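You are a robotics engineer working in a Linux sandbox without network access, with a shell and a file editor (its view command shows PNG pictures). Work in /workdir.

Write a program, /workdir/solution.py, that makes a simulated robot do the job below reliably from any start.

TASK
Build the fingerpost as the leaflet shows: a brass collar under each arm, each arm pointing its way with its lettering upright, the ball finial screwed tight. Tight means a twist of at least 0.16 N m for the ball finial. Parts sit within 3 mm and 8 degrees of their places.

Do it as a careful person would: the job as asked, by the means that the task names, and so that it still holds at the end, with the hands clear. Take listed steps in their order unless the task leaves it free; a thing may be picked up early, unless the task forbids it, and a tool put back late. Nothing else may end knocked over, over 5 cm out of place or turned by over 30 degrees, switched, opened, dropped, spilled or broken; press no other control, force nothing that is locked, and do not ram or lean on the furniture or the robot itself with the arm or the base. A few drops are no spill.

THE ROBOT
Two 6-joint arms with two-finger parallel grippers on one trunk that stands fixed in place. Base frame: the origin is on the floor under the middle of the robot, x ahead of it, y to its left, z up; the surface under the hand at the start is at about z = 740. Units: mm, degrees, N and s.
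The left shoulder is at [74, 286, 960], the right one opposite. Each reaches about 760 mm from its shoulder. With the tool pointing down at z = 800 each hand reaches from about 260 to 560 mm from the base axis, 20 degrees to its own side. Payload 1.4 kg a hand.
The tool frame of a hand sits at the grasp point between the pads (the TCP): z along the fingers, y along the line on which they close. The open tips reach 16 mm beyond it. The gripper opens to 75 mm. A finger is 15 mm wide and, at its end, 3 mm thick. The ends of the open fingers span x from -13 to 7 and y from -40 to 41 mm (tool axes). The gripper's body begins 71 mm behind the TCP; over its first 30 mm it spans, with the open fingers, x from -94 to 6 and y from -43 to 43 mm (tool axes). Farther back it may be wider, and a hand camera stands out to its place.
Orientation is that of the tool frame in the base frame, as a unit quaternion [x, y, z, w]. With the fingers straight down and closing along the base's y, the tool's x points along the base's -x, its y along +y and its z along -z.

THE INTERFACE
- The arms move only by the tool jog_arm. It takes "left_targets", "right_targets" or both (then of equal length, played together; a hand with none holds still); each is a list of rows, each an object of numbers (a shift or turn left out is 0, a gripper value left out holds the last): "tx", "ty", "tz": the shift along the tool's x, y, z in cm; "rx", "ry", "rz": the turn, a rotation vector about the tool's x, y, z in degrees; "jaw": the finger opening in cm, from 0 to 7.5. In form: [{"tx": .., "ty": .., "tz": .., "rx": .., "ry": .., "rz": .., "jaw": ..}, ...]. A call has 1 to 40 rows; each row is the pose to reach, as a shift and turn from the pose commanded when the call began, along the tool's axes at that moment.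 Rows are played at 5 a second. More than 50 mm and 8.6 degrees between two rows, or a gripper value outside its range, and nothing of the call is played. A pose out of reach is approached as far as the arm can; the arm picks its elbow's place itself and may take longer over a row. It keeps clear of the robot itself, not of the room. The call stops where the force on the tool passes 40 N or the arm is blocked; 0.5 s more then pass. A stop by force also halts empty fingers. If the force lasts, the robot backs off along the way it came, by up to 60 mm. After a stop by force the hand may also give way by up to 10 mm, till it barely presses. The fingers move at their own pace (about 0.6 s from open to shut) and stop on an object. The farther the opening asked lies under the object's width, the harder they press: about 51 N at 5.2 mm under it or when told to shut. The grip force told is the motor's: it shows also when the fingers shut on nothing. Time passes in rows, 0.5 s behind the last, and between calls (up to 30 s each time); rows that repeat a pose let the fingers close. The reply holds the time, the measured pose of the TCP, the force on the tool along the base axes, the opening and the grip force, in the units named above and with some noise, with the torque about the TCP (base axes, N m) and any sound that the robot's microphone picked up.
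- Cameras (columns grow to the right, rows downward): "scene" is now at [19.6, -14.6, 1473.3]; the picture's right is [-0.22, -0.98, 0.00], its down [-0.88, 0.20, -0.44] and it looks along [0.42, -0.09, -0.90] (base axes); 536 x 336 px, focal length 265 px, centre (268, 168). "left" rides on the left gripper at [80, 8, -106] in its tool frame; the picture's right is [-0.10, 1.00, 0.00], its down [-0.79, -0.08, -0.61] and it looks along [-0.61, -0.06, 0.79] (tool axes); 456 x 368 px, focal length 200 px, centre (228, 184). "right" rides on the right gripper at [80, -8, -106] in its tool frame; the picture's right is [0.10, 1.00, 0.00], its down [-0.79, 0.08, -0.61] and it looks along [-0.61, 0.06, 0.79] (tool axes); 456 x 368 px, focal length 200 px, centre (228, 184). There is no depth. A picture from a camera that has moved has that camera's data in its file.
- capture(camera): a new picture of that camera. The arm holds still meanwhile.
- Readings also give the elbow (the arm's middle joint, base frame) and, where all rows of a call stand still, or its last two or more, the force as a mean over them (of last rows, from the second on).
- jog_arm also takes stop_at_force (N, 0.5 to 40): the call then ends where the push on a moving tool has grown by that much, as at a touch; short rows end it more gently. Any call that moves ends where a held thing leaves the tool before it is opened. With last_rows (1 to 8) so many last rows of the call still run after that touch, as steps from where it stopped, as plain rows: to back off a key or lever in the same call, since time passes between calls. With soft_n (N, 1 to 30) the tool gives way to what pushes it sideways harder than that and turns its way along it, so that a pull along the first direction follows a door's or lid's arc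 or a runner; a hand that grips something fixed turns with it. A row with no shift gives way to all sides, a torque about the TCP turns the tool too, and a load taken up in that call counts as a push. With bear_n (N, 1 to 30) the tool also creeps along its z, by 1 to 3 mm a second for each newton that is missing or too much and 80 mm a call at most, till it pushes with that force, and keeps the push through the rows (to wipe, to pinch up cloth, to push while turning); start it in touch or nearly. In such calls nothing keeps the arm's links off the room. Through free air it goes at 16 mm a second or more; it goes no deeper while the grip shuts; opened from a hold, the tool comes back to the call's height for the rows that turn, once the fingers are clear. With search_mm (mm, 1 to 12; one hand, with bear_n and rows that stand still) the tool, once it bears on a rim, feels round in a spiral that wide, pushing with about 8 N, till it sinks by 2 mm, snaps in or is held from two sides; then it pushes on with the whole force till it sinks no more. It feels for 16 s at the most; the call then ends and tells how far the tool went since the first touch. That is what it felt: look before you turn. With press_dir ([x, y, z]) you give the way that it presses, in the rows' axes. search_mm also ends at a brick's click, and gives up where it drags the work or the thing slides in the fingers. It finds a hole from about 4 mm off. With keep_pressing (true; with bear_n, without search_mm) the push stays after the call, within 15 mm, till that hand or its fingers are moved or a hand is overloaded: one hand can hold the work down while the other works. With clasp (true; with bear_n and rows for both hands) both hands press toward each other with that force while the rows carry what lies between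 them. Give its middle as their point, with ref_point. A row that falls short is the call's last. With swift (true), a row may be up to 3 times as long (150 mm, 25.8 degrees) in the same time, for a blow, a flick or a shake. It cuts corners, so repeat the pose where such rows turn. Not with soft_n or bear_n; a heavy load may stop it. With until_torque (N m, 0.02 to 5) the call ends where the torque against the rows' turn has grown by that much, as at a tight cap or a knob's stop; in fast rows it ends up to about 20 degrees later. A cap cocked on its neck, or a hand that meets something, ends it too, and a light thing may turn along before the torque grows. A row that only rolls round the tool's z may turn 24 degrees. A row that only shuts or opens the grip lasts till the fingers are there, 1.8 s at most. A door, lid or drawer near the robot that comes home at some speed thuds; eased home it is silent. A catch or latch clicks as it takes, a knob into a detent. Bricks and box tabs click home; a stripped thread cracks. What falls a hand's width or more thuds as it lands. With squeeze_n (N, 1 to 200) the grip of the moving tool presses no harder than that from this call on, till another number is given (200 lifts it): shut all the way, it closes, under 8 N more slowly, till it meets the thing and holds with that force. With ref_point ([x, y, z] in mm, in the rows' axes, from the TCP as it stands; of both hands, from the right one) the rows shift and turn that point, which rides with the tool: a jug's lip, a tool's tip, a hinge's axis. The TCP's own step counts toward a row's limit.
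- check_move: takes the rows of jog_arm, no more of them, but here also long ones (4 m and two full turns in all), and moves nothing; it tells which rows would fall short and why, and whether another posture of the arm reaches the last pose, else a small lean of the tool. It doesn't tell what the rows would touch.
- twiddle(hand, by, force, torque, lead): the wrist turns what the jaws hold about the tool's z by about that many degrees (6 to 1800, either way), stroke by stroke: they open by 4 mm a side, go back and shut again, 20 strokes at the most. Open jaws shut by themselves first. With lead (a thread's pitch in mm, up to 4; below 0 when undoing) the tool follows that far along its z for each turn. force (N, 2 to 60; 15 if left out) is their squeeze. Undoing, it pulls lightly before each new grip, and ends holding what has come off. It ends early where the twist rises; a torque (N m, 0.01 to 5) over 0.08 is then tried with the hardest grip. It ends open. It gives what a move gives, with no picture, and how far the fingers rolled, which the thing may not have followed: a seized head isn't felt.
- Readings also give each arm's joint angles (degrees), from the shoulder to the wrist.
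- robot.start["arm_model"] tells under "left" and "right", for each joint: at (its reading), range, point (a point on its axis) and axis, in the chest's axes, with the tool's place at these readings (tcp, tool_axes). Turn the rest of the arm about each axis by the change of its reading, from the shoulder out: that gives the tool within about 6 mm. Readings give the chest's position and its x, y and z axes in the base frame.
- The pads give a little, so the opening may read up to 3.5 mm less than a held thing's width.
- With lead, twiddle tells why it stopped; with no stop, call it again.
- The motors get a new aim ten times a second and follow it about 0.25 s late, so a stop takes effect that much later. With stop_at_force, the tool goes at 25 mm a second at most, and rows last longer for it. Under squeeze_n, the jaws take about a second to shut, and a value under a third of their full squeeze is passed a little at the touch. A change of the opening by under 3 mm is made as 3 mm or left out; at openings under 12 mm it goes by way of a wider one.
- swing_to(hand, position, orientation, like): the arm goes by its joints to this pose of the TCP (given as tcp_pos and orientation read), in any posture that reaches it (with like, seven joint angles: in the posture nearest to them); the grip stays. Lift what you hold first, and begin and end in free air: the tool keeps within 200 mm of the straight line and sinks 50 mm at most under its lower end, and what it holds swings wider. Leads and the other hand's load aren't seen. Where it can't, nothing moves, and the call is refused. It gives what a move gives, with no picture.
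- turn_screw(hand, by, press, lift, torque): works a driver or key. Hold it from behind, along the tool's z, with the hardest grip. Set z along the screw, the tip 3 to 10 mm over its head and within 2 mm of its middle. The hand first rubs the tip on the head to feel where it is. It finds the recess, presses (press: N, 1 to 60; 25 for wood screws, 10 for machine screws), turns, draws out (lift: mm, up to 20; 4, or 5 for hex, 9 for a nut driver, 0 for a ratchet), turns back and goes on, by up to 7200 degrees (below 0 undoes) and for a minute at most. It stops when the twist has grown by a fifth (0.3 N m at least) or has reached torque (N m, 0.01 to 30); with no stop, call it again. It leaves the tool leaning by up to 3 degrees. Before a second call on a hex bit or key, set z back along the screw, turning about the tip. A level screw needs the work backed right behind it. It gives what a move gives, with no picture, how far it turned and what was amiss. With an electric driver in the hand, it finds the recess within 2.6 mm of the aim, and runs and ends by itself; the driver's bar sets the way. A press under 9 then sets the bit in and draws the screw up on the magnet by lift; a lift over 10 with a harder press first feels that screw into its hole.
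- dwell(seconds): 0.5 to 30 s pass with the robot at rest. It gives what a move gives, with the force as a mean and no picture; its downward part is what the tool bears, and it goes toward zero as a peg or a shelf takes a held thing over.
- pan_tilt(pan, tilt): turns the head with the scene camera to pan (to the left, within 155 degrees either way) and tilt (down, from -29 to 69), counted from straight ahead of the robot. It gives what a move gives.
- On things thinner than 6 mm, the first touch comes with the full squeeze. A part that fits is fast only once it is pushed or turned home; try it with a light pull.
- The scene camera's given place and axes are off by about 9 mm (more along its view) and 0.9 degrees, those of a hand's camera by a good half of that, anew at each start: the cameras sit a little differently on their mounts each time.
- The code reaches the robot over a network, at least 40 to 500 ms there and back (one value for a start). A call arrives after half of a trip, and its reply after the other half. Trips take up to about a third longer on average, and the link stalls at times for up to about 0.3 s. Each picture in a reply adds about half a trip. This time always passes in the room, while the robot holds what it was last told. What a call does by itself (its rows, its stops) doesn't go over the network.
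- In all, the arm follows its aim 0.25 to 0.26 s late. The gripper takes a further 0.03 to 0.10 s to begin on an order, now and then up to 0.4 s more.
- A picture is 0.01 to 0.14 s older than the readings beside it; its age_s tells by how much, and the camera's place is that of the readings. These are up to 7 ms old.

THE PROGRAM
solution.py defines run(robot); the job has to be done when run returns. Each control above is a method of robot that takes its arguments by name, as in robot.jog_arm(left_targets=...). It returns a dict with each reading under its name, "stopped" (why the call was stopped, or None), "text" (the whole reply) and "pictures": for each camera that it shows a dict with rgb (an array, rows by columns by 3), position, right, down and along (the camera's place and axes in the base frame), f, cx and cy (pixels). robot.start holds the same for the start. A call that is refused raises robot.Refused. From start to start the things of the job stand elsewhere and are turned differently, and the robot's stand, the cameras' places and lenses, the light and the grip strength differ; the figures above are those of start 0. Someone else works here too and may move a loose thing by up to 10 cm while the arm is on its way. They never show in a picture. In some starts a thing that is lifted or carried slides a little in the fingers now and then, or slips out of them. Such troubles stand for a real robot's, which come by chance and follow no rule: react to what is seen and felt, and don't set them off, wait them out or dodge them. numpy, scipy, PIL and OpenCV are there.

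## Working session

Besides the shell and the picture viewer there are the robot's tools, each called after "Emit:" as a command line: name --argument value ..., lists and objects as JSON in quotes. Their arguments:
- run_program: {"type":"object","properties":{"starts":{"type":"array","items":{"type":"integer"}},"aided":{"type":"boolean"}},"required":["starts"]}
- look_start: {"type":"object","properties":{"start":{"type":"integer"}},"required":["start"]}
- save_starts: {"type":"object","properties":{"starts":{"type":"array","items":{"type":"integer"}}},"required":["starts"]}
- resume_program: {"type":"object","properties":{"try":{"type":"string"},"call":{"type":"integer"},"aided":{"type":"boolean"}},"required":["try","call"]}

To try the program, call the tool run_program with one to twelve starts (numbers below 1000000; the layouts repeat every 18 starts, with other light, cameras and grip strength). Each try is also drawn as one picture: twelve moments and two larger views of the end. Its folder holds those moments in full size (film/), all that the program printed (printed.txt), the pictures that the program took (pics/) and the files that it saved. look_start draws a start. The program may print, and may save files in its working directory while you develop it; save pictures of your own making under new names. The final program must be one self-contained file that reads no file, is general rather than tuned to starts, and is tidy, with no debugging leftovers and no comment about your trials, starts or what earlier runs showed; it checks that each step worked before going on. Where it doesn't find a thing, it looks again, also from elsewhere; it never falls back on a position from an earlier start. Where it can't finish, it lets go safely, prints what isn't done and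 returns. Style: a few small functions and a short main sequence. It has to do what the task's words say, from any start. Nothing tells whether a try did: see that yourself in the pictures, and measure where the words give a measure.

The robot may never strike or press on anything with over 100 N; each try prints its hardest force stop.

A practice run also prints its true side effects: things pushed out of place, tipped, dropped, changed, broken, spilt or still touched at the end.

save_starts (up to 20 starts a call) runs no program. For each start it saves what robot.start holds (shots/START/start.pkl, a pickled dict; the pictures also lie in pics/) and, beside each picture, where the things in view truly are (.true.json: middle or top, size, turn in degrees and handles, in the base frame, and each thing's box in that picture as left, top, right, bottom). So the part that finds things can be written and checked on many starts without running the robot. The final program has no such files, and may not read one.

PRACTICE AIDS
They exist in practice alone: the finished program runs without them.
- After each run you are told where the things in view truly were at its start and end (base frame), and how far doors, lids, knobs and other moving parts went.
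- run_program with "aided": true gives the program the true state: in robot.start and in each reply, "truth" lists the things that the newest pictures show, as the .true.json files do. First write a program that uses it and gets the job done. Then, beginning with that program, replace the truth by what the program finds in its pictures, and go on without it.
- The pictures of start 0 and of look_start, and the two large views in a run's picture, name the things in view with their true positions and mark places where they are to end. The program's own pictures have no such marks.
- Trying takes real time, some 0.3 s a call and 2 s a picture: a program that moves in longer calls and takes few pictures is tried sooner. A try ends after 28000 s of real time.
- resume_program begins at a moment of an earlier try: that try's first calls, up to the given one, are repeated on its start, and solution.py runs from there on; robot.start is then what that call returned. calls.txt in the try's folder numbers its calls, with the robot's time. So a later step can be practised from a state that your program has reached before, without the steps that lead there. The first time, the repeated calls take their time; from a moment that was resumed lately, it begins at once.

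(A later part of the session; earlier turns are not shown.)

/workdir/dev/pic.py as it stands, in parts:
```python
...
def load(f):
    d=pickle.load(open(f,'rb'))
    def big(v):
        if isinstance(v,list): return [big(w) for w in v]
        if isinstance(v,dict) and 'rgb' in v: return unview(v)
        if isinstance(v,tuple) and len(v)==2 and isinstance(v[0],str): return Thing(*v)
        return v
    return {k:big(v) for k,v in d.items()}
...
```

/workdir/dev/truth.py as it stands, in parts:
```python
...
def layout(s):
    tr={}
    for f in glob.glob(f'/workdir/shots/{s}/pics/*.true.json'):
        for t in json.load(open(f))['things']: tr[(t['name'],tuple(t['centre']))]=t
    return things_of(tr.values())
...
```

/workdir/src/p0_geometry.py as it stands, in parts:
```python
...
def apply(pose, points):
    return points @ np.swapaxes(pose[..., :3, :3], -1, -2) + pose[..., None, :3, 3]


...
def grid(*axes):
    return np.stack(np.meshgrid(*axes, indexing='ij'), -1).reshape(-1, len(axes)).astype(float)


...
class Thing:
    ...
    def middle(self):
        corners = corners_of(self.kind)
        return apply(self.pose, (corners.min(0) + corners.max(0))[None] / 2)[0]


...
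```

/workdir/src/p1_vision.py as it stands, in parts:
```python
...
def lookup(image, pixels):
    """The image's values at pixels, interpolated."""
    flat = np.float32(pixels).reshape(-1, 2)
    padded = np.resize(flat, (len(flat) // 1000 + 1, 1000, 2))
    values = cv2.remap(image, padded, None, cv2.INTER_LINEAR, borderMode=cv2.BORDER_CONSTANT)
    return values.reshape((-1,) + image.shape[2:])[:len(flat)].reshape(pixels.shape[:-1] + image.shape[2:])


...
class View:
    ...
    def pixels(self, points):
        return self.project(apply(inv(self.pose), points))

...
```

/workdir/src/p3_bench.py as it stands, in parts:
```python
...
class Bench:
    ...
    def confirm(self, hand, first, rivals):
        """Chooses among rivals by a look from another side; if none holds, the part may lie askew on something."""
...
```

```bash
cd /workdir; cat src/p4_calibrate.py src/p5_plan.py
```

```text
from p3_bench import *
# ---------------------------------------------------------------- calibration

def fingertips(views):
    """The pixels of the open fingers' tips: the highest that stay dark while the hand moves."""
    shades = np.percentile([view.rgb.mean(2) / np.median(view.rgb[:130]) for view in views], 80, axis=0)
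    tips = []
    for left in (130, 228):
        patch = shades[120:200, left:left + 100]
        dark = patch < (np.percentile(patch, 4) + np.median(patch[:25])) / 2
        _, labels, stats, _ = cv2.connectedComponentsWithStats(np.uint8(dark))
        rows, columns = np.nonzero(labels == 1 + stats[1:, cv2.CC_STAT_AREA].argmax())
        tips.append((left + columns[rows == rows.min()].mean(), 120 + rows.min()))
    return np.array(tips)


def solve_errors(hand, sightings, foot, spread):
    """Finds the readings' errors and the foot's place from (joints, view, foot as seen); tells if they agree."""
    joints, views, seen = zip(*sightings)
    start, tips, values = foot.pose, fingertips(views), np.zeros(24)
    spreads = np.append(ERROR_SPREAD, [spread, spread, 0.01, 0.01, 0.01, spread / 4])

    def misfits(values):
        hand.correct(values[:18])
        foot.pose = nudged(start, values[18:])
        for view, pose in zip(views, hand.camera(np.array(joints))):
            view.pose = pose
        fixed = views[0].pixels(apply(hand.links(joints[0])[-1], grid([6.5], (-39, 39), [15])))
        return np.append(edge_misfits(views, matches, foot.pose), fixed - tips)

    first_matches = [edge_matches(view, part, (), 3) for view, part in zip(views, seen)]
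    matches = first_matches
    for scales in ((30, 15, 8, 4, 2), (2, 1.5), (1.5, 1.5)):
        worth = np.concatenate([match[3] * 12 / (len(match[3]) + 40) for match in matches] + [[2] * 4])
        values = solve(misfits, worth, values, spreads, scales)
        misfits(values)
        matches = [edge_matches(view, foot, (), 3) for view in views]
    worst = max(np.median(abs(edge_misfits([view], [match], foot.pose))) for view, match in zip(views, first_matches))
    dbg('calibrated', hand.name, 'worst %.2f' % worst, 'chi %.1f' % norm(values / spreads), hand.error, error=foot)  # dev
    return worst < 2.5 and norm(values / spreads) < 6.5


def varied(joints, count):
    """The indices of postures that differ much from each other, in the order of the wrist's roll."""
    chosen = [RANDOM.integers(len(joints))]
    while len(chosen) < count:
        chosen.append(norm((joints[:, None] - joints[chosen]) * (2, 1, 1, 1, 1, 0.7), axis=2).min(1).argmax())
    return sorted(set(chosen), key=lambda index: joints[index, 5])


def calibrate(bench, hand, foot, spread):
    """Looks at the foot from many postures to learn where the hand and its camera truly are."""
    sightings = []
    bench.park(bench.other(hand))
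    poses, _ = bench.vantages(hand, foot.middle, leaning(HEADINGS, range(-10, 61, 10)),
                              [(30, 0, 120), (60, 0, 110), (50, 0, 180), (70, 0, 240)], bench.things(hand))
    joints = hand.joints_for(poses)
    easy = (joints[:, 2] > 38) & (hand.strain(poses) < 0.3) & (abs(joints[:, 5]) < 85)
    if easy.sum() < 8:
        raise Trouble('no places to look at the foot from')
    for index in varied(joints[easy], 8):
        hand.travel(poses[easy][index], bench.things(hand))
        view = hand.look()
        guesses = nudged(foot.pose, RANDOM.normal(0, 1, (1500, 6)) * [20, 20, 8, 0, 0, 4])
        seen = Thing('foot', likeliest(view, 'foot', guesses, np.array([5, 5, 5, 1.5, 1.5, 2]))[1])
        share = fit([view], seen, [10, 10, 10, 5, 5, 5], reaches=(6, 4, 3, 2, 2))
        dbg('cal', hand.joints, round(share, 2), step_to(foot.pose, seen.pose))  # dev
        if share > 0.5:
            sightings.append((hand.joints, view, seen))
    save('cal', views=[s[1] for s in sightings], joints=[s[0] for s in sightings], seen=[s[2] for s in sightings], mount=hand.mount, foot=foot)  # dev
    hand.calibrated = len(sightings) > 4 and solve_errors(hand, sightings, foot, spread)
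    if not hand.calibrated:
        hand.correct(np.zeros(18))
        raise Trouble('the pictures of the foot do not agree')
    plates = sum(likeness(view, 'foot', foot.pose @ twins('foot')) for _, view, _ in sightings)
    foot.pose = foot.pose @ twins('foot')[np.argmax(plates)]


def get_bearings(bench):
    """Calibrates both hands and the head on the foot, and finds all the parts."""
    bench.fixed = []
    bench.survey()
    foot = bench.loose[0]
    for hand, spread in zip(bench.hands, (15, 2)):
        calibrate(bench, hand, foot, spread)
    bench.head_error += at(foot.pose) - at(bench.spot(bench.overview(), 'foot').pose)
    dbg('head error', bench.head_error)  # dev
    if norm(bench.head_error) > 50:
        bench.head_error = np.zeros(3)
        raise Trouble('the foot has moved')
    bench.fixed = []
    bench.survey()
from p4_calibrate import *
# ---------------------------------------------------------------- choosing grips

SPARE, LIFT = 22, 45  # the opening beyond a part's width; the height of the way down to it


class Grips:
    """The ways to hold a part: tool poses in its frame, openings, and the costs of taking and of fitting it so."""

    def __init__(self, kind):
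        around, sides = np.arange(-180, 180, 5), range(0, 360, 90)
        blade, across = grid((45, 75, 100), [0], [0]), leaning((0, 180), around)
        families = {  # width, points held, turns, depth of the point between the fingers, fit for building
            'foot': [(38, 33 * Z, leaning(sides, range(0, 41, 5)), 5, True)],
            'post': [(12, -place * Z, leaning(sides, around), depth, place == 135)
                     for place in (135, 95) for depth in (6, 12)],
            'collar': [(26, 0 * Z, leaning(HEADINGS, around), 13.5, True)],
            'finial': [(32, 0 * Z, leaning(HEADINGS, around), 6, True)],
        }.get(kind, [(24, 0 * Z, across, 6, True), (12, blade, across, 6, False),
                     (26, blade, turn(X, 90) @ across, 7, False)])
        rows = [(pad, depth, width + SPARE, building) for width, points, turns, depth, building in families
                for pad in products(frame(points), turns)]
        self.pads, self.depths, self.openings, building = map(np.array, zip(*rows))
        self.kind, self.poses = kind, self.pads @ frame(-X - np.outer(self.depths, Z))
        self.taking = np.where(self.fitting(self.poses, self.openings), 0, np.inf)
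        lean = np.degrees(np.arccos(np.clip(-self.poses[:, 2, 2], -1, 1)))
        best = {'post': 72, 'foot': 20}.get(kind, 30)
        suits = building & (self.poses[:, 2, 0] <= 0.01) & (abs(lean - best) < 21)
        self.building = np.where(suits, self.taking + ((lean - best) / 15) ** 2, np.inf)

    def fitting(self, poses, openings):
        """Which grips keep the hand clear of the part itself."""
        return clearance(poses, hand_spheres(openings.max()), [Thing(self.kind, np.eye(4))]) > 5

    def add_awkward(self, hands, pose, efforts_at, count=40000):
        """Adds grips askew, at the very tips or with little play, for a part that can't be taken otherwise."""
        index = RANDOM.choice(np.flatnonzero((pose @ self.poses)[:, 2, 2] < -0.45), count)
        turns = RANDOM.normal(0, 1, (count, 3)) * (20, 4, 20)
        tools = pose @ self.pads[index] @ frame(rotation=turns) @ frame(-X - 13.5 * Z)
        hopeful = np.isfinite([hand.strain(tools) for hand in hands]).any(0) & (headroom(tools, hand_spheres(30)) > -8)
        if not hopeful.any():
            return
        hopeful = RANDOM.choice(np.flatnonzero(hopeful), count)
        index, turns = index[hopeful], turns[hopeful] + RANDOM.normal(0, 1, (count, 3)) * (3, 1, 3)
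        depths, narrow = RANDOM.uniform(self.depths[index], 13.5), RANDOM.integers(0, 2, count)
        heights = RANDOM.uniform(0, 5 if self.kind in ARMS else 2, count)
        tools = raised(pose @ self.pads[index] @ frame(rotation=turns) @ frame(-X - np.outer(depths, Z)), heights)
        skews = (norm(turns[:, ::2], axis=1) / 14) ** 2 * (self.kind != 'finial')
        costs = skews + (depths - self.depths[index]) ** 2 / 25 + heights / 4 + 2 * narrow
        openings, poses = self.openings[index] - 10 * narrow, inv(pose) @ tools
        totals = costs + efforts_at(tools, openings).min(0)
        best = np.argsort(totals)[:min(250, np.isfinite(totals).sum())]
        best = best[self.fitting(poses[best], openings[best])] if len(best) else best
        self.poses, self.openings = np.vstack([self.poses, poses[best]]), np.append(self.openings, openings[best])
        self.taking, self.building = np.append(self.taking, costs[best]), np.append(self.building, best + np.inf)


def efforts(bench, tools, openings, things, level=TABLE, rise=LIFT):
    """For each hand and tool pose, the cost of gripping there after coming down by `rise`."""
    costs = np.full((2, len(tools)), np.inf)
    for opening in np.unique(openings):
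        narrow, wide = hand_spheres(opening - 12), hand_spheres(opening)
        tips, body = np.vstack([narrow[narrow[:, 3] < 5], wide[wide[:, 3] < 5]]), wide[wide[:, 3] >= 5]
        above = np.flatnonzero((openings == opening) & (tools[:, 2, 2] < 0))
        above = above[headroom(tools[above], body) > level - TABLE + 5]
        above = above[headroom(tools[above], tips) > level - TABLE - 0.5]
        for number, hand in enumerate(bench.hands if len(above) else ()):
            way = np.array([tools[above], raised(tools[above], rise), drawn_back(tools[above], rise)])
            strain = hand.strain(way).max(0)
            index, strain = above[np.isfinite(strain)], strain[np.isfinite(strain)]
            if len(index):
                links = hand.links(hand.joints_for(tools[index]))
                wider = np.min([clearance(tools[index], body, things), arm_gaps(links, things, 5),
                                clearance(drawn_back(tools[index], rise), body, things),
                                2 * (headroom(tools[index], body) + TABLE - level)], 0)
                gaps = np.minimum(clearance(tools[index], tips, things), wider / 2 - 1)
                costs[number, index] = np.where(gaps > 0.5, strain + 5 * np.exp(-abs(gaps) / 3), np.inf)
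    return costs


def resting_places(bench, thing, count=40):
    """Some poses in which a part could be put down on the bare table."""
    stances = LYING[thing.kind][:1 if thing.kind == 'collar' or thing.kind in ARMS and thing.pose[2, 2] > 0.7 else 2]
    near, far = bench.room
    places = [place for place in grid(np.arange(near[0] + 70, 580, 20), np.arange(near[1], far[1], 20), [TABLE])
              if bench.level(place) == TABLE]
    poses = []
    for rotation, height in stances:
        stance = frame(height * Z, rotation)
        centred = frame(-Thing(thing.kind, stance).middle * (1, 1, 0)) @ stance
        some = frame(places, np.outer(RANDOM.uniform(0, 360, len(places)), Z)) @ centred
        spheres = part_spheres(thing.kind, np.eye(4))
        spread = apply(some, spheres[:, :3])[..., :2]
        room = np.minimum(clearance(some, spheres, bench.things(but=thing)),
                          np.minimum(spread - near, far - spread).min((1, 2)) + 15)
        poses += [some[i] for i in np.argsort(RANDOM.uniform(0, 20, len(some)) - room)[:count] if room[i] > 15]
    return poses


def plan(bench, thing, goals, rise):
    """The next move on a part's way to a goal: hand, grip, opening, target, and whether that is the goal.

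    Where no grip suits both ends, the way leads by resting places on the table.
    """
    grips, things = Grips(thing.kind), bench.things(but=thing)

    def efforts_here(tools, openings):
        return efforts(bench, tools, openings, things, bench.level(thing.middle))

    def costs_at(poses, extra, rise=LIFT):
        costs, usable = np.full((len(poses), 2, len(extra)), np.inf), np.isfinite(extra)
        for cost, pose in zip(costs, poses):
            tools = pose @ grips.poses[usable]
            cost[:, usable] = extra[usable] + efforts(bench, tools, grips.openings[usable], things, rise=rise)
        return costs

    whim = bench.retrying * RANDOM.normal(0, 0.7, 3)  # after a trouble, another grip may do better
    grips.taking = grips.taking + abs(grips.poses[:, :3, 2] @ whim)
    taking = grips.taking + efforts_here(thing.pose @ grips.poses, grips.openings)
    if taking.min() > 2 or thing.kind == 'finial' and thing.pose[2, 2] < 0.7:
        grips.add_awkward(bench.hands, thing.pose, efforts_here)
        taking = grips.taking + efforts_here(thing.pose @ grips.poses, grips.openings)
    targets, costs = list(goals), costs_at(goals, grips.building, rise)
    if np.min(taking + costs) > 7:
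        rests = resting_places(bench, thing)
        staging, onward = costs_at(rests, grips.taking / 10), costs.min(0)
        for _ in range(2):
            via_rests = staging + (5 + (staging + onward).min((1, 2)))[:, None, None]
            onward = np.minimum(onward, via_rests.min(0))
        far = norm(at(np.array(rests)) - at(thing.pose), axis=1) / 300
        targets, costs = targets + rests, np.concatenate([costs, via_rests + far[:, None, None]])
    if not np.isfinite(np.min(taking + costs)):
        raise Trouble(f'no way to take the {thing.kind} part')
    target, hand, grip = np.unravel_index(np.argmin(taking + costs), costs.shape)
    dbg('plan', thing.kind, 'hand', hand, 'cost %.1f' % np.min(taking + costs), 'take %.1f/%.1f' % (taking[hand, grip], grips.taking[grip]), 'w', grips.openings[grip], 'final' if target < len(goals) else 'stage', at(targets[target]), 'q', bench.hands[hand].joints_for(thing.pose @ grips.poses[grip]).round(), bench.hands[hand].joints_for(targets[target] @ grips.poses[grip]).round())  # dev
    return bench.hands[hand], grips.poses[grip], grips.openings[grip], targets[target], target < len(goals)
```

```bash
cd /workdir; cat src/p6_steps.py src/p7_main.py; cat dev/t16.py
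```

```text
from p5_plan import *
# ---------------------------------------------------------------- taking and putting down

def approach(bench, hand, thing, grip, opening):
    """Brings the open fingers round a part, after a last look from just above it."""
    bench.park(bench.other(hand))
    hand.travel(drawn_back(thing.pose @ grip, LIFT), bench.things(hand))
    hand.release = opening
    hand.jaw(opening)
    hand.settle(drawn_back(thing.pose @ grip, LIFT - 10), 3)
    seen, view = Thing(thing.kind, thing.pose), hand.look()
    share = measure([view], seen, [3.5, 3.5, 1, 0.5, 0.5, 2], bench.built, at(thing.pose @ grip))
    dbg('pregrasp', thing.kind, round(share, 2), 'like %.2f' % likeness(view, thing.kind, seen.pose[None])[0], step_to(thing.pose, seen.pose), error=seen, view=view)  # dev
    if share < 0.5:
        raise Trouble(f'the {thing.kind} part is not where it was')
    thing.pose = seen.pose
    hand.settle(drawn_back(thing.pose @ grip, 20), 1.5)
    hand.settle(thing.pose @ grip, 1, 3)
    dbg('  grip', step_to(hand.pose, thing.pose @ grip), hand.force)  # dev
    if norm(at(hand.pose) - at(thing.pose @ grip)) > 9:
        raise Trouble(f'the fingers do not get round the {thing.kind} part')


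def pick(bench, hand, thing, grip, opening):
    approach(bench, hand, thing, grip, opening)
    hand.jaw(0)
    if hand.opening < 6:
        raise Trouble(f'the fingers missed the {thing.kind} part')
    bench.loose.remove(thing)
    hand.held, hand.source = Thing(thing.kind, inv(grip)), thing.pose
    hand.settle(raised(hand.pose, LIFT), 8, 3)
    dbg('  lifted', hand.opening, hand.force)  # dev


def inspect(hand):
    """Measures how the part lies in the fingers."""
    view, seen = hand.look(), Thing(hand.held.kind, hand.held.pose)
    view.pose = inv(hand.pose) @ view.pose
    share = measure([view], seen, [2, 1, 2, 0.7, 5, 0.7], pivot=8 * Z)
    dbg('  inspect', round(share, 2), step_to(hand.held.pose, seen.pose))  # dev
    if share > 0.4:
        hand.held = seen


def let_go(hand):
    """Opens the fingers and draws them back."""
    hand.held = None
    hand.jaw(hand.release)
    hand.release = None
    hand.move(hand.pose @ frame(-50 * Z))


def put(bench, hand, target):
    """Sets the held part down on the table."""
    hand.travel(hand.holding_at(raised(target, LIFT)), bench.things(hand))
    if hand.held.kind == 'finial' or target[2, 0] > 0.7:
        inspect(hand)
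    hand.settle(hand.holding_at(raised(target, 10)), 2, 3)
    hand.move(hand.holding_at(raised(target, -4)), 4)
    dbg('  put', step_to(hand.load.pose, target), hand.force)  # dev
    bench.loose.append(Thing(hand.held.kind, target))
    let_go(hand)


def take(bench, kind, goals, rise=LIFT):
    """Takes a part with a grip that suits one of the goals; gives the hand and that goal."""
    for _ in range(5):
        thing = bench.find(kind)
        hand, grip, opening, target, is_goal = plan(bench, thing, goals, rise)
        pick(bench, hand, thing, grip, opening)
        if is_goal:
            return hand, target
        put(bench, hand, target)
    raise Trouble(f'the {kind} part does not come to lie within reach')


# ---------------------------------------------------------------- fitting parts together

HOVER, GUIDED = 22, 50  # how far above its socket a part is measured, and how far down the post it is led


def side_views(bench, hand, point):
    """Two pictures of the point under the held part, about at right angles; the other hand helps."""
    watcher, views = bench.other(hand), []
    turns = products(leaning(HEADINGS, range(35, 86, 10)), turn(Z, (-90, 0, 90)))
    lowered = [Thing(thing.kind, raised(thing.pose, -30)) for thing in (Thing('hand', hand.pose), hand.load)]
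    poses, strain = bench.vantages(watcher, point, turns, grid([55], [0], (55, 90, 130, 180)),
                                   bench.things(watcher) + lowered)
    rays = point - at(poses @ watcher.mount)
    ways, slopes = np.radians(yaw_of(rays)), -rays[:, 2] / norm(rays, axis=1)
    eyes, own_eye, screens = point - rays, at(hand.pose @ hand.mount), [Thing('hand', hand.pose), hand.load]
    around = point + grid((-14, 14), (-14, 14), (-10, 10))
    tips = apply(inv(poses @ watcher.mount), 2 * hand.load.middle[None] - at(hand.load.pose))[:, 0]
    costs = (strain + norm(rays, axis=1) / 80 + 10 * (slopes - 0.4) ** 2
             + 4 * np.mean([hidden(eyes, spot, screens) for spot in around], 0)
             + 3 * np.any(abs(tips[:, :2]) > (0.95, 0.78) * tips[:, 2:], axis=1))
    if hand.held.kind == 'post' or hidden(point - grid([0], [0], (0, 10, 20)), own_eye, [hand.load]).mean() > 0.5:
        pairs = costs + costs[:, None] + 6 * np.cos(ways - ways[:, None]) ** 2
        chosen = np.unravel_index(pairs.argmin(), pairs.shape)
    else:
        chosen = [np.argmin(costs + 6 * np.cos(ways - np.radians(yaw_of(point - own_eye))) ** 2)]
    for index in chosen:
        watcher.travel(poses[index], bench.things(watcher))
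        views.append(watcher.look())
    dbg('  views', *[(round(np.degrees(ways[i])), round(norm(rays[i])), round(float(costs[i]), 1)) for i in chosen], 'own', yaw_of(point - at(hand.pose @ hand.mount)).round())  # dev
    return views if len(views) == 2 else views + [hand.look()]


def align(bench, hand, base, point):
    """Measures the held part against the base, whose socket is at the point; gives the correction."""
    views, part, above = side_views(bench, hand, point), hand.load, frame(point + HOVER * Z)
    part.riders = [Solid(None, apply(inv(hand.held.pose), solid.corners)) for solid in fingers(hand.opening) + [BODY]]
    save('align', views=views, part=part, base=base, point=point, built=bench.built, tool=hand.pose)  # dev
    others = [thing for thing in bench.built if thing is not base]
    for view in views:
        seen = Thing(base.kind, base.pose)
        share = measure([view], seen, [3.5, 3.5, 2, 0.7, 0.7, 3], others + [part], point)
        dbg('  base', base.kind, round(share, 2), step_to(frame(point), seen.pose @ inv(base.pose) @ frame(point)))  # dev
        if share < 0.35:
            raise Trouble(f'the {base.kind} part is not where it was')
        view.pose = frame(point - apply(seen.pose @ inv(base.pose), point[None])[0]) @ view.pose
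    share = measure(views, part, [4, 4, 3, 2.5, 2.5, 2.5], bench.built, at(above))
    step = step_to(above, part.pose @ inv(hand.load.pose) @ above)
    dbg('  part', part.kind, round(share, 2), step, rel=(part, base))  # dev
    if share < 0.35:
        raise Trouble(f'the {part.kind} part is not seen in the fingers')
    hand.held.pose = inv(hand.pose) @ part.pose
    return step


def wiggle(depth, radius):
    """Steps that press down by the depth while circling and rocking a little."""
    phases = np.linspace(0, 4 * np.pi, 13)[1:]
    east, north = np.sin(phases / 4) * [np.cos(phases), np.sin(phases)]
    return np.c_[radius * east, radius * north, -np.minimum(2 * phases, depth), 0 * east, 0 * east, 3 * north]


def enter(bench, hand, base, socket, rim):
    """Lowers the held part until it has sunk past the pose in which it would rest on the socket's rim."""
    kind = hand.held.kind
    hover = 12 if kind == 'finial' else HOVER  # a finial that has caught lifts the post with it
    hand.travel(hand.holding_at(raised(rim, HOVER + 8)), bench.things(hand))
    presses = 0
    for attempt in range(7):
        hand.settle(hand.holding_at(raised(rim, hover)), 1.5, 3)
        step = align(bench, hand, base, socket)
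        if attempt < 2 and max(norm(step[:3]) / 7, norm(step[3:]) / 4) > 1:
            continue
        aim = hand.holding_at(nudged(rim, RANDOM.normal(0, 0.3 * presses, 6) * (1, 1, 0, 0, 0, 2)))
        for height in (17, 13, 10, 7, 4, 2, 0):
            if height < hover:
                hand.move(raised(aim, height))
        dbg('  at rim', step_to(rim, hand.load.pose), hand.force)  # dev
        hand.source = None if kind == 'finial' else hand.source
        hand.trace(nudged(hand.pose, wiggle(10, min(2 + presses, 4)), socket))
        dbg('  pressed', step_to(rim, hand.load.pose), hand.force)  # dev
        if at(rim)[2] - at(hand.load.pose)[2] > (1.8 - 0.4 * presses if kind == 'finial' else 4):
            hand.source = None
            return bench.park(bench.other(hand))
        presses, bench.retrying = presses + 1, True
        hover = 9 if kind == 'post' else hover
        hand.trace(raised(hand.pose, np.linspace(0, hover + 4, 4)[1:]))
    raise Trouble(f'the {kind} part does not go on')


def fit_on(bench, part):
    """Takes a part, enters it at its socket and leads it toward its seat; gives the hand."""
    index, height = {'post': (0, BOSS), 'finial': (-1, POST_TOP + STUD)}.get(part.kind, (1, POST_TOP))
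    base, socket = bench.built[index], at(bench.built[0].pose) + height * Z
    rim = raised(part.pose, socket[2] - corners_of(part.kind)[:, 2].min() - at(part.pose)[2])
    depth = min(at(rim)[2] - at(part.pose)[2], GUIDED)
    hand, goal = take(bench, part.kind, raised(rim, -depth) @ twins(part.kind), depth + HOVER + 8)
    enter(bench, hand, base, socket, raised(goal, depth))
    if part.kind != 'finial':
        hand.move(hand.holding_at(goal), 6)
        dbg('  lowered', step_to(goal, hand.load.pose), hand.force)  # dev
    return hand


def sits(bench, part):
    """Tells by looks from the side whether the part is on the fingerpost, in its place."""
    for hand in sorted(bench.hands, key=lambda hand: norm(at(hand.pose) - at(part.pose))):
        seen, view = Thing(part.kind, part.pose), bench.look_at(hand, at(part.pose), 70, 50)
        share = measure([view], seen, [2.5, 2.5, 3, 0.7, 0.7, 3], bench.built)
        looks = 0.25 if part.kind == 'post' else likeness(view, part.kind, seen.pose[None])[0]
        dbg('  seat', part.kind, round(share, 2), round(looks, 2), step_to(part.pose, seen.pose), error=seen, view=view)  # dev
        if share + looks > 0.87 and norm(at(seen.pose) - at(part.pose)) < 10:
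            return True
    return False


# ---------------------------------------------------------------- screwing the finial on

STROKE, PITCH, PLAY = 105, 1, 4.2  # a stroke's turn, the thread's pitch, the post's turn either way in the foot
SQUEEZE = 23  # the fingers then slip on the ball at about twice the twist asked for


def clockwise(pose, ball, angle):
    return nudged(pose, np.outer(np.linspace(0, -angle, 15), (0, 0, 0, 0, 0, 1)), ball)


def easiest_arc(hand, ball):
    """The tool's poses along the easiest stroke round the ball."""
    starts = products(frame(ball), leaning(HEADINGS, (30, 35, 40)), frame(-X - 6 * Z))
    arcs = clockwise(starts[:, None], ball, STROKE)
    return arcs[np.argmin(hand.strain(arcs).max(1) - starts[:, 2, 0])]


def stroke(hand, arc, grip=True):
    """Goes back to the arc's start with open fingers, grips and turns; gives the twist at its end."""
    hand.jaw(hand.release)
    hand.trace(arc[np.argmin(norm(step_to(hand.pose, arc)[:, 3:], axis=1))::-1])
    hand.settle(arc[0], 1.5, 3)
    if grip:
        hand.jaw(0, SQUEEZE)
        if hand.opening < 24:
            raise Trouble('the finial is not on the stud')
    hand.trace(arc[1:])
    dbg('  stroke', hand.opening, hand.moment.round(2).tolist(), hand.force, step_to(arc[-1], hand.pose))  # dev
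    return hand.moment[2]


def screw(hand, ball, seat):
    """Turns the finial down until, in two strokes running, its twist is well over what the job asks."""
    arc = easiest_arc(hand, ball)
    twists = [stroke(hand, arc, grip=False)]
    for count in range(1, 36):
        sunk = np.clip(ball[2] - seat[2], 0, count * PITCH * STROKE / 360)
        twists.append(stroke(hand, raised(arc, -sunk)))
        if count > 1 and min(twists[-2:]) > np.median(twists[:-2]) + 0.2:
            return
    raise Trouble('the finial does not get tight')


def ease_back(bench, hand, finial):
    """Brings the arms, then the post, back to the middle of their play, with a grip too light to undo the finial."""
    seen = Thing('finial', finial.pose)
    hand.jaw(hand.release)
    hand.trace(clockwise(hand.pose, at(seen.pose), -20)[7::7])
    share = measure([hand.look()], seen, [3, 3, 1, 0.3, 0.3, 0.3], bench.built)
    dbg('  ease', round(share, 2), step_to(finial.pose, seen.pose), error=seen)  # dev
    if share > 0.5:
        hand.settle(frame(at(seen.pose) - at(hand.pose @ frame(X + 6 * Z))) @ hand.pose, 0.7, 3)
        hand.jaw(0, SQUEEZE / 2)
        for angle in (-2 * PLAY, PLAY):
            hand.trace(clockwise(hand.pose, at(seen.pose), angle)[7::7])
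from p6_steps import *
# ---------------------------------------------------------------- the steps of the leaflet

def place_foot(bench):
    """Sets the foot where both hands reach the top of the post, unless it stands so already."""
    bench.loose, bench.built, bench.due = bench.built + bench.loose, [], []
    foot = next(thing for thing in bench.loose if thing.kind == 'foot')
    ideal = np.array([max(385, bench.room[0][0] + 60), 0, TABLE])
    places = frame(ideal + grid(range(0, 41, 10), range(-80, 81, 10), [0]))
    room = clearance(places, part_spheres('foot', np.eye(4)) + (0, 0, 0, 20), bench.things(but=foot))
    goals = places[np.argmax(np.minimum(room, 15) - norm(at(places) - ideal, axis=1) / 3)] @ twins('foot')
    if norm(step_to(foot.pose, goals), axis=1).min() > 12:
        put(bench, *take(bench, 'foot', goals))
    foot = bench.find('foot')
    if norm(step_to(foot.pose, goals), axis=1).min() > 20:
        raise Trouble('the foot is not where it was put')
    bench.loose.remove(foot)
    bench.built.append(foot)


def add_part(bench, kind, height, way=0):
    """Fits the post, a collar or an arm; after a trouble it may have slid to its place already."""
    if not (bench.retrying and bench.built and sits(bench, bench.expect(kind, height, way))):
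        if kind == 'post':
            place_foot(bench)
        part = bench.expect(kind, height, way)
        let_go(fit_on(bench, part))
        if not sits(bench, part):
            raise Trouble(f'the {kind} part is not in its place')
    bench.count_in()


def add_finial(bench):
    finial = bench.expect('finial', POST_TOP + 26.5)
    if bench.retrying and sits(bench, finial):
        hand, seen = bench.right, Thing('finial', raised(finial.pose, 3))
        approach(bench, hand, seen, inv(seen.pose) @ easiest_arc(hand, at(seen.pose))[0], 32 + SPARE)
        ball = at(seen.pose)
    else:
        hand = fit_on(bench, finial)
        ball = at(hand.load.pose)
        rest = (yaw_of(hand.pose[:3, 2]) - yaw_of(easiest_arc(hand, ball)[-1, :3, 2]) + 180) % 360 - 180
        hand.trace(clockwise(hand.pose, ball, np.clip(rest, 10, STROKE)))
        hand.held = None
    screw(hand, ball, at(finial.pose))
    ease_back(bench, hand, finial)
    let_go(hand)
    if not sits(bench, finial):
        raise Trouble('the finial is not in its place')
    bench.count_in()


def leaflet():
    """The steps in their order: a name, a function and its arguments."""
    steps = [('find the parts', get_bearings), ('fit the post', add_part, 'post', POST_TOP)]
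    for tier, (colour, way) in enumerate(ARMS.items()):
        steps += [(f'fit the collar under the {colour} arm', add_part, 'collar', BOSS + TIER * tier + 6),
                  (f'fit the {colour} arm', add_part, colour, BOSS + TIER * tier + 25, way)]
    return steps + [('screw the finial tight', add_finial), ('move the hands clear', Bench.park)]


# ---------------------------------------------------------------- the main sequence

def free_hands(bench):
    """After a trouble: a part still in the fingers goes back to where it lay, and the hands back off."""
    for hand in sorted(bench.hands, key=lambda hand: bool(hand.held)):
        if hand.held:
            hand.jaw(0)
        if hand.held and hand.opening > 6 and hand.source is not None:
            bench.park(bench.other(hand))
            if hand.gaps(hand.joints[None], bench.things(hand))[0] < 15:
                hand.settle(raised(hand.pose, 30), 5, 3)
            put(bench, hand, hand.source)
        elif hand.release:
            let_go(hand)


def insist(bench, name, step, *arguments):
    """Does a step; after a trouble it looks at everything anew and tries again. Tells whether it is done."""
    for attempt in range(6):
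        bench.retrying = attempt > 0
        try:
            if bench.retrying:
                free_hands(bench)
                if bench.built:
                    bench.follow_foot()
                bench.survey()
            step(bench, *arguments)
            return True
        except Trouble as trouble:
            dbg('TROUBLE', name, trouble)  # dev
            print(f'{name}: {trouble}')
    return False


def withdraw(bench):
    """Lets go of what is still held and moves the hands clear, as far as that can be done."""
    for action in (free_hands, free_hands, Bench.park):
        try:
            action(bench)
        except Trouble as trouble:
            print(f'while withdrawing: {trouble}')


def run(robot):
    bench, steps = Bench(robot), leaflet()
    bench, steps = dev_start(bench, steps)  # dev
    while steps and insist(bench, *steps[0]):
        steps.pop(0)
        checkpoint(bench, len(steps))  # dev
    if steps:
        withdraw(bench)
        print('Not done:', ', '.join(step[0] for step in steps))
    else:
        print('The fingerpost is built.')
from pic import *
import builtins,time,sys
builtins.dbg=lambda *a,**k: print('  ',*a[2:8],end=' |') if a[0]=='plan' else 0
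from p7_main import *
for s in map(int,sys.argv[1:]):
    b=cpload('038_start%d'%s,2); t=[x for x in b.loose if x.kind=='finial'][0]
    tr=[x for x in layout(s) if x.kind=='finial']
    d=load(sorted(glob.glob('/workdir/runs/038_start%d/d/*confirm.pkl'%s),key=lambda f:(load(f)['thing'].kind!='finial',f))[0]); t.pose=d['thing'].pose
    fin=b.expect('finial',POST_TOP+26.5); print(s,at(t.pose),t.pose[:3,2].round(2))
    for k in range(5):
        t0=time.time(); b.retrying=k>0
        try: plan(b,t,raised(fin.pose,8)@twins('finial'),35); print(' %.0fs'%(time.time()-t0))
        except Trouble as e: print(e)
```

```bash
cd /workdir; ls shots | head -30; ls shots/13 shots/13/pics; cat dev/pic.py; cat dev/truth.py; ls runs | tail -15
```

```text
0
1
10
11
12
13
14
15
16
17
2
3
4
5
6
7
8
9
shots/13:
pics
start.pkl

shots/13/pics:
000_left.json
000_left.png
000_left.true.json
000_right.json
000_right.png
000_right.true.json
000_scene.json
000_scene.png
000_scene.true.json
from show import *
from p2_hand import camera_pose
def loadpic(f):
    j=json.load(open(f.replace('.png','.json'))); j=dict(j); j['rgb']=cv2.imread(f)[...,::-1].copy(); return j
def picview(f):
    p=loadpic(f); cam=f.split('_')[-1][:-4]; import os
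    return View(p,camera_pose(p),loadpic(os.path.dirname(f)+'/000_%s.png'%cam))
def unview(d):
    v=View.__new__(View); v.__dict__.update(d); v.rgb=np.float32(v.rgb); v.free=np.float32(v.free); v.tints=tints(v.rgb)-v.neutral; v.shades={}; return v
def load(f):
    d=pickle.load(open(f,'rb'))
    def big(v):
        if isinstance(v,list): return [big(w) for w in v]
        if isinstance(v,dict) and 'rgb' in v: return unview(v)
        if isinstance(v,tuple) and len(v)==2 and isinstance(v[0],str): return Thing(*v)
        return v
    return {k:big(v) for k,v in d.items()}
def cpload(run,tag):
    import p3_bench
    b,st,off,n=pickle.load(open('/workdir/runs/%s/cp_%s.pkl'%(run,tag),'rb')); b.start=st; b.off=off; return b
def calview(b,f,opening=75):
    p=loadpic(f); h=b.hands[int('left' in f)]; h.read_pose=camera_pose(p)@inv(h.mount)
    v=View(p,h.camera(h.joints),b.start['pictures'][h.name]); v.cover(fingers(opening)+[BODY],h.pose,3); return v
def captures(run):
    R='/workdir/runs/%s/'%run
    n=[int(l.split()[0]) for l in open(R+'calls.txt') if 'capture' in l]
    f=sorted((x for x in glob.glob(R+'pics/*.png') if '/000_' not in x),key=lambda x:int(x.split('/')[-1].split('_')[0]))
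    return dict(zip(n,f)),len(n),len(f)
import sys,json,glob,pickle; sys.path.insert(0,'/workdir/src')
from p0_geometry import *
np.set_printoptions(precision=1,suppress=True,linewidth=220)
def thing_of(t):
    n=t['name']; c=np.array(t['centre'],float)
    if t.get('size') is None: return None
    yaw,tilt=t['yaw'],t['tilt']; R=turn(Z,yaw)
    if 'foot' in n: return Thing('foot',frame(c-22*Z)@turn(Z,yaw-90))
    if n.endswith('sign arm'): return Thing(n.split()[0],frame(c)@R@turn(X,tilt)@frame(-59*X))
    if 'collar' in n and 'tray' not in n: return Thing('collar',frame(c)@R@turn(X,tilt))
    if 'post' in n and 'leaflet' not in n: return Thing('post',frame(c)@R@turn(X,tilt)@frame(105*Z))
    if 'finial' in n: return Thing('finial',frame(c)@R@turn(X,-tilt)@frame(5*Z))
    if 'tray' in n: return Thing('tray',frame([c[0],c[1],740])@turn(Z,yaw+90))
    if 'leaflet' in n: return Thing('leaflet',frame([c[0],c[1],740])@turn(Z,yaw+90)@frame(-96.5*X))
def things_of(ts): return [x for x in map(thing_of,ts) if x]
def layout(s):
    tr={}
    for f in glob.glob(f'/workdir/shots/{s}/pics/*.true.json'):
        for t in json.load(open(f))['things']: tr[(t['name'],tuple(t['centre']))]=t
    return things_of(tr.values())
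Thing.riders=()
if __name__=='__main__':
  for s in range(18):
    L=layout(s); g=lambda k:[t for t in L if t.kind==k]
    f=lambda t,ax:'(%d,%d,%d)'%(*at(t.pose)[:2],yaw_of(t.pose[:3,ax]*(1 if ax==0 else -1)))
    print(s,'foot',*[f(t,0) for t in g('foot')],'green',*[f(t,0) for t in g('green')],'fin',*[f(t,2) for t in g('finial')],'leaf',*[f(t,0) for t in g('leaflet')],'trays',*[f(t,0) for t in g('tray')],'collars',*sorted(['(%d,%d)'%tuple(at(t.pose)[:2]) for t in g('collar') if at(t.pose)[2]<748]))
036_start7
036_start9
037_start0
038_start1
038_start10
038_start12
038_start13
038_start14
038_start16
038_start17
038_start3
038_start4
038_start5
038_start6
038_start8
```

```bash
cd /workdir; export OMP_NUM_THREADS=1; cd dev; python truth.py; python - <<'E'
import cv2,numpy as np
ims=[cv2.resize(cv2.imread(f'/workdir/shots/{s}/pics/000_scene.png'),None,fx=1.7,fy=1.7,interpolation=cv2.INTER_CUBIC) for s in (13,3,6,10)]
cv2.imwrite('/workdir/pics/ov4.png',np.vstack([np.hstack(ims[:2]),np.hstack(ims[2:])]))
E
```

```text
0 foot (417,-120,15) green (616,303,59) fin (510,-479,-41) leaf (605,-87,-8) trays (388,-405,0) (379,270,-4) collars (491,-276)
1 foot (416,42,-104) green (508,284,95) fin (664,-218,-169) leaf (601,137,3) trays (388,-305,0) (382,377,-4) collars
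2 foot (470,-65,-42) green (597,352,-64) fin (525,-473,161) leaf (624,-196,2) trays (386,-403,0) (388,265,0) collars (402,-232) (483,-226)
3 foot (513,-17,66) green fin (622,-439,-4) leaf trays (479,344,1) (488,-355,0) collars (403,-134) (631,-177)
4 foot (441,95,-62) green (643,221,-108) fin (571,-440,-91) leaf trays (438,-355,0) (442,342,3) collars (438,-193) (507,-142)
5 foot (446,21,-79) green (603,263,-151) fin (579,-341,-100) leaf trays (388,-305,0) (387,369,0) collars (543,-173)
6 foot (520,-58,167) green (688,203,26) fin (758,-327,97) leaf trays (485,-395,-2) (483,229,0) collars
7 foot (479,17,-116) green (672,295,-18) fin (566,-395,40) leaf trays (438,-305,0) (438,365,0) collars (450,-175) (540,-176)
8 foot (442,-6,-4) green (620,259,26) fin (586,-271,166) leaf trays (383,302,-1) (388,-355,0) collars (461,-185)
9 foot (512,-38,-143) green (694,328,26) fin leaf trays (488,315,0) (488,-355,0) collars (551,-167) (632,-220)
10 foot (374,92,-148) green (685,383,9) fin (748,-256,40) leaf trays (438,-355,0) (438,315,0) collars (457,-183)
11 foot (523,-6,52) green (680,253,-136) fin leaf trays (488,-305,0) (481,354,0) collars (452,-123) (636,-172)
12 foot (586,40,-28) green (602,494,-85) fin (685,-183,6) leaf trays (492,424,5) (488,-255,0) collars (402,-52) (485,-95)
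13 foot (533,153,43) green (685,469,136) fin (626,-347,87) leaf trays (488,-255,0) (484,382,4) collars (464,-85)
14 foot (527,150,-177) green (755,394,-106) fin (646,-278,-177) leaf trays (479,435,0) (505,-246,4) collars (513,-57)
15 foot (515,24,87) green (708,486,102) fin (667,-163,-30) leaf trays (435,-265,1) (440,425,-4) collars (374,-80)
16 foot (462,-4,-102) green (546,323,75) fin (590,-337,-46) leaf trays (456,-258,3) (433,419,-10) collars (334,-37) (537,-105)
17 foot (529,-65,-40) green (637,189,-95) fin (638,-308,-134) leaf trays (436,266,1) (438,-405,0) collars (430,-193) (511,-184)
```

View /workdir/pics/ov4.png

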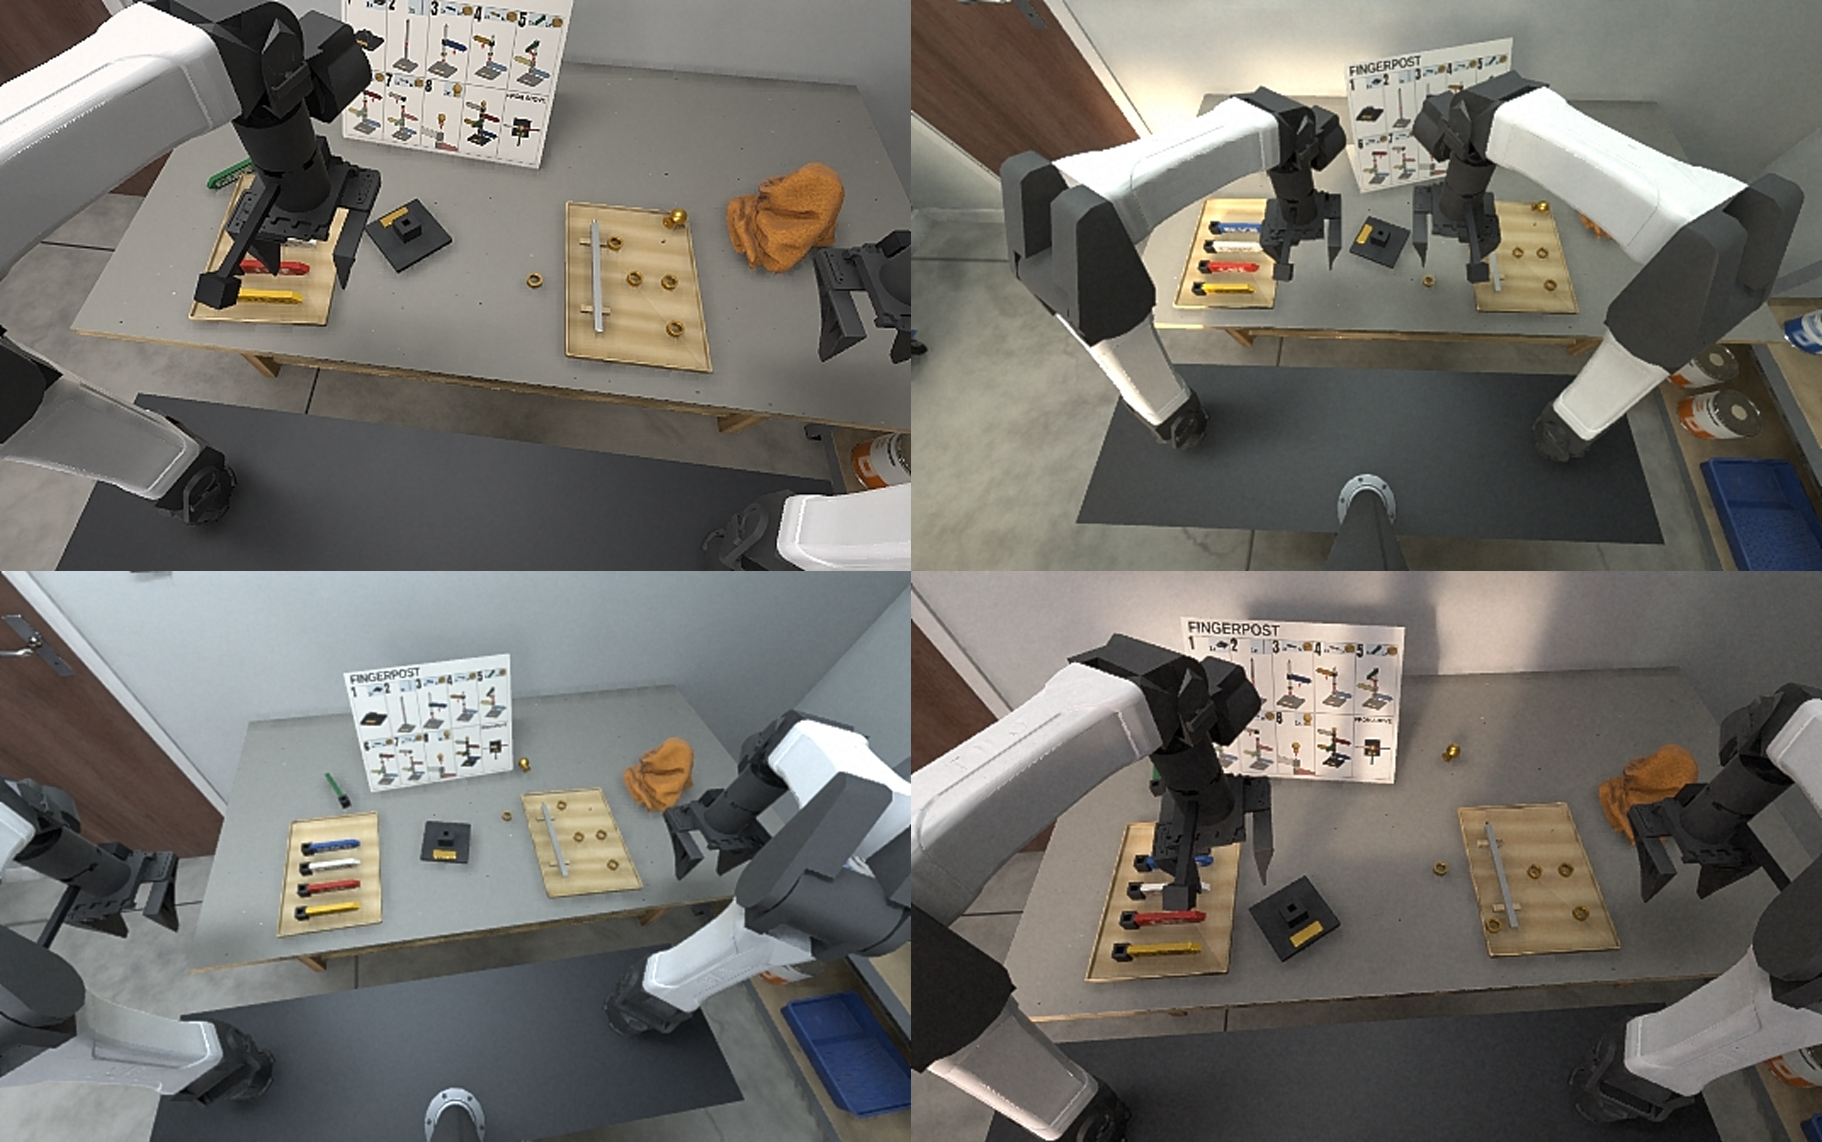

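```bash
cd /workdir/dev; export OMP_NUM_THREADS=1; cat show.py; cat > t30.py <<'E'
from pic import *
import builtins
ims=[]
for s in (13,3,4,5,8,17,1,16):
    fs=sorted(glob.glob('/workdir/runs/038_start%d/d/*confirm.pkl'%s))
    tray=[t for t in layout(s) if t.kind=='tray' and t.middle[1]<0][0]
    best=None
    for f in fs:
        d=load(f); v=d['view']; p=apply(tray.pose,np.array([[105,-65,4.]]))
        px=v.pixels(p)[0]
        if 30<px[0]<426 and 30<px[1]<338 and lookup(v.free,px[None])[0]>.9:
            r=norm(at(v.pose)-p[0])
            if best is None or r<best[0]: best=(r,v,d)
    if best is None: continue
    r,v,d=best
    G=grid(np.arange(165,45,-.3),np.arange(-5,-125,-.3),[4])
    im=lookup(v.rgb,v.pixels(apply(tray.pose,G))).reshape(400,400,3)
    im=np.uint8(np.clip(im,0,1)*255)[...,::-1].copy()
    for x in range(60,165,20): cv2.putText(im,str(x),(2,int((165-x)/.3)),0,.4,(255,0,0)); cv2.line(im,(25,int((165-x)/.3)),(35,int((165-x)/.3)),(255,0,0))
    for y in range(-20,-125,-20): cv2.putText(im,str(y),(int((-5-y)/.3),395),0,.4,(255,0,0)); cv2.line(im,(int((-5-y)/.3),375),(int((-5-y)/.3),385),(255,0,0))
    e=at(inv(tray.pose)@v.pose); cv2.putText(im,'s%d eye %d %d %d'%(s,*e),(60,15),0,.5,(0,0,255))
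    ims.append(im)
while len(ims)%4: ims.append(ims[0]*0)
cv2.imwrite('/workdir/pics/peg.png',np.vstack([np.hstack(ims[i:i+4]) for i in range(0,len(ims),4)]))
E
python t30.py
```

```text
from truth import *
from p1_vision import *
def draw(view,things,s=2,col=(0,255,0),im=None,gam=.7):
    if im is None: im=cv2.resize((255*np.clip(view.rgb[...,::-1]*(0.6+0.4*view.free[...,None]),0,1)**gam).astype('u1'),None,fx=s,fy=s,interpolation=cv2.INTER_CUBIC)
    for t in things:
        P=edge_matches(view,t,[],2)[0]
        for x,y in (view.pixels(apply(t.pose,P))+.5)*s-.5: cv2.circle(im,(int(round(x)),int(round(y))),0 if s<4 else 1,col,-1)
    return im
def crop(view,things,r=45,s=4,centre=None,text='',**k):
    im=draw(view,things,s,**k); c=view.pixels((at(things[0].pose) if centre is None else centre)[None])[0]
    im=cv2.getRectSubPix(im,(2*r*s,2*r*s),tuple(float(v) for v in np.clip((c+.5)*s,0,2000))); cv2.putText(im,text,(2,12),0,.45,(0,255,255),1); return im
def sheet(ims,cols,f='/workdir/dev/m0.png'):
    ims=list(ims)
    while len(ims)%cols: ims.append(ims[0]*0)
    cv2.imwrite(f,np.vstack([np.hstack(ims[i:i+cols]) for i in range(0,len(ims),cols)]))
```

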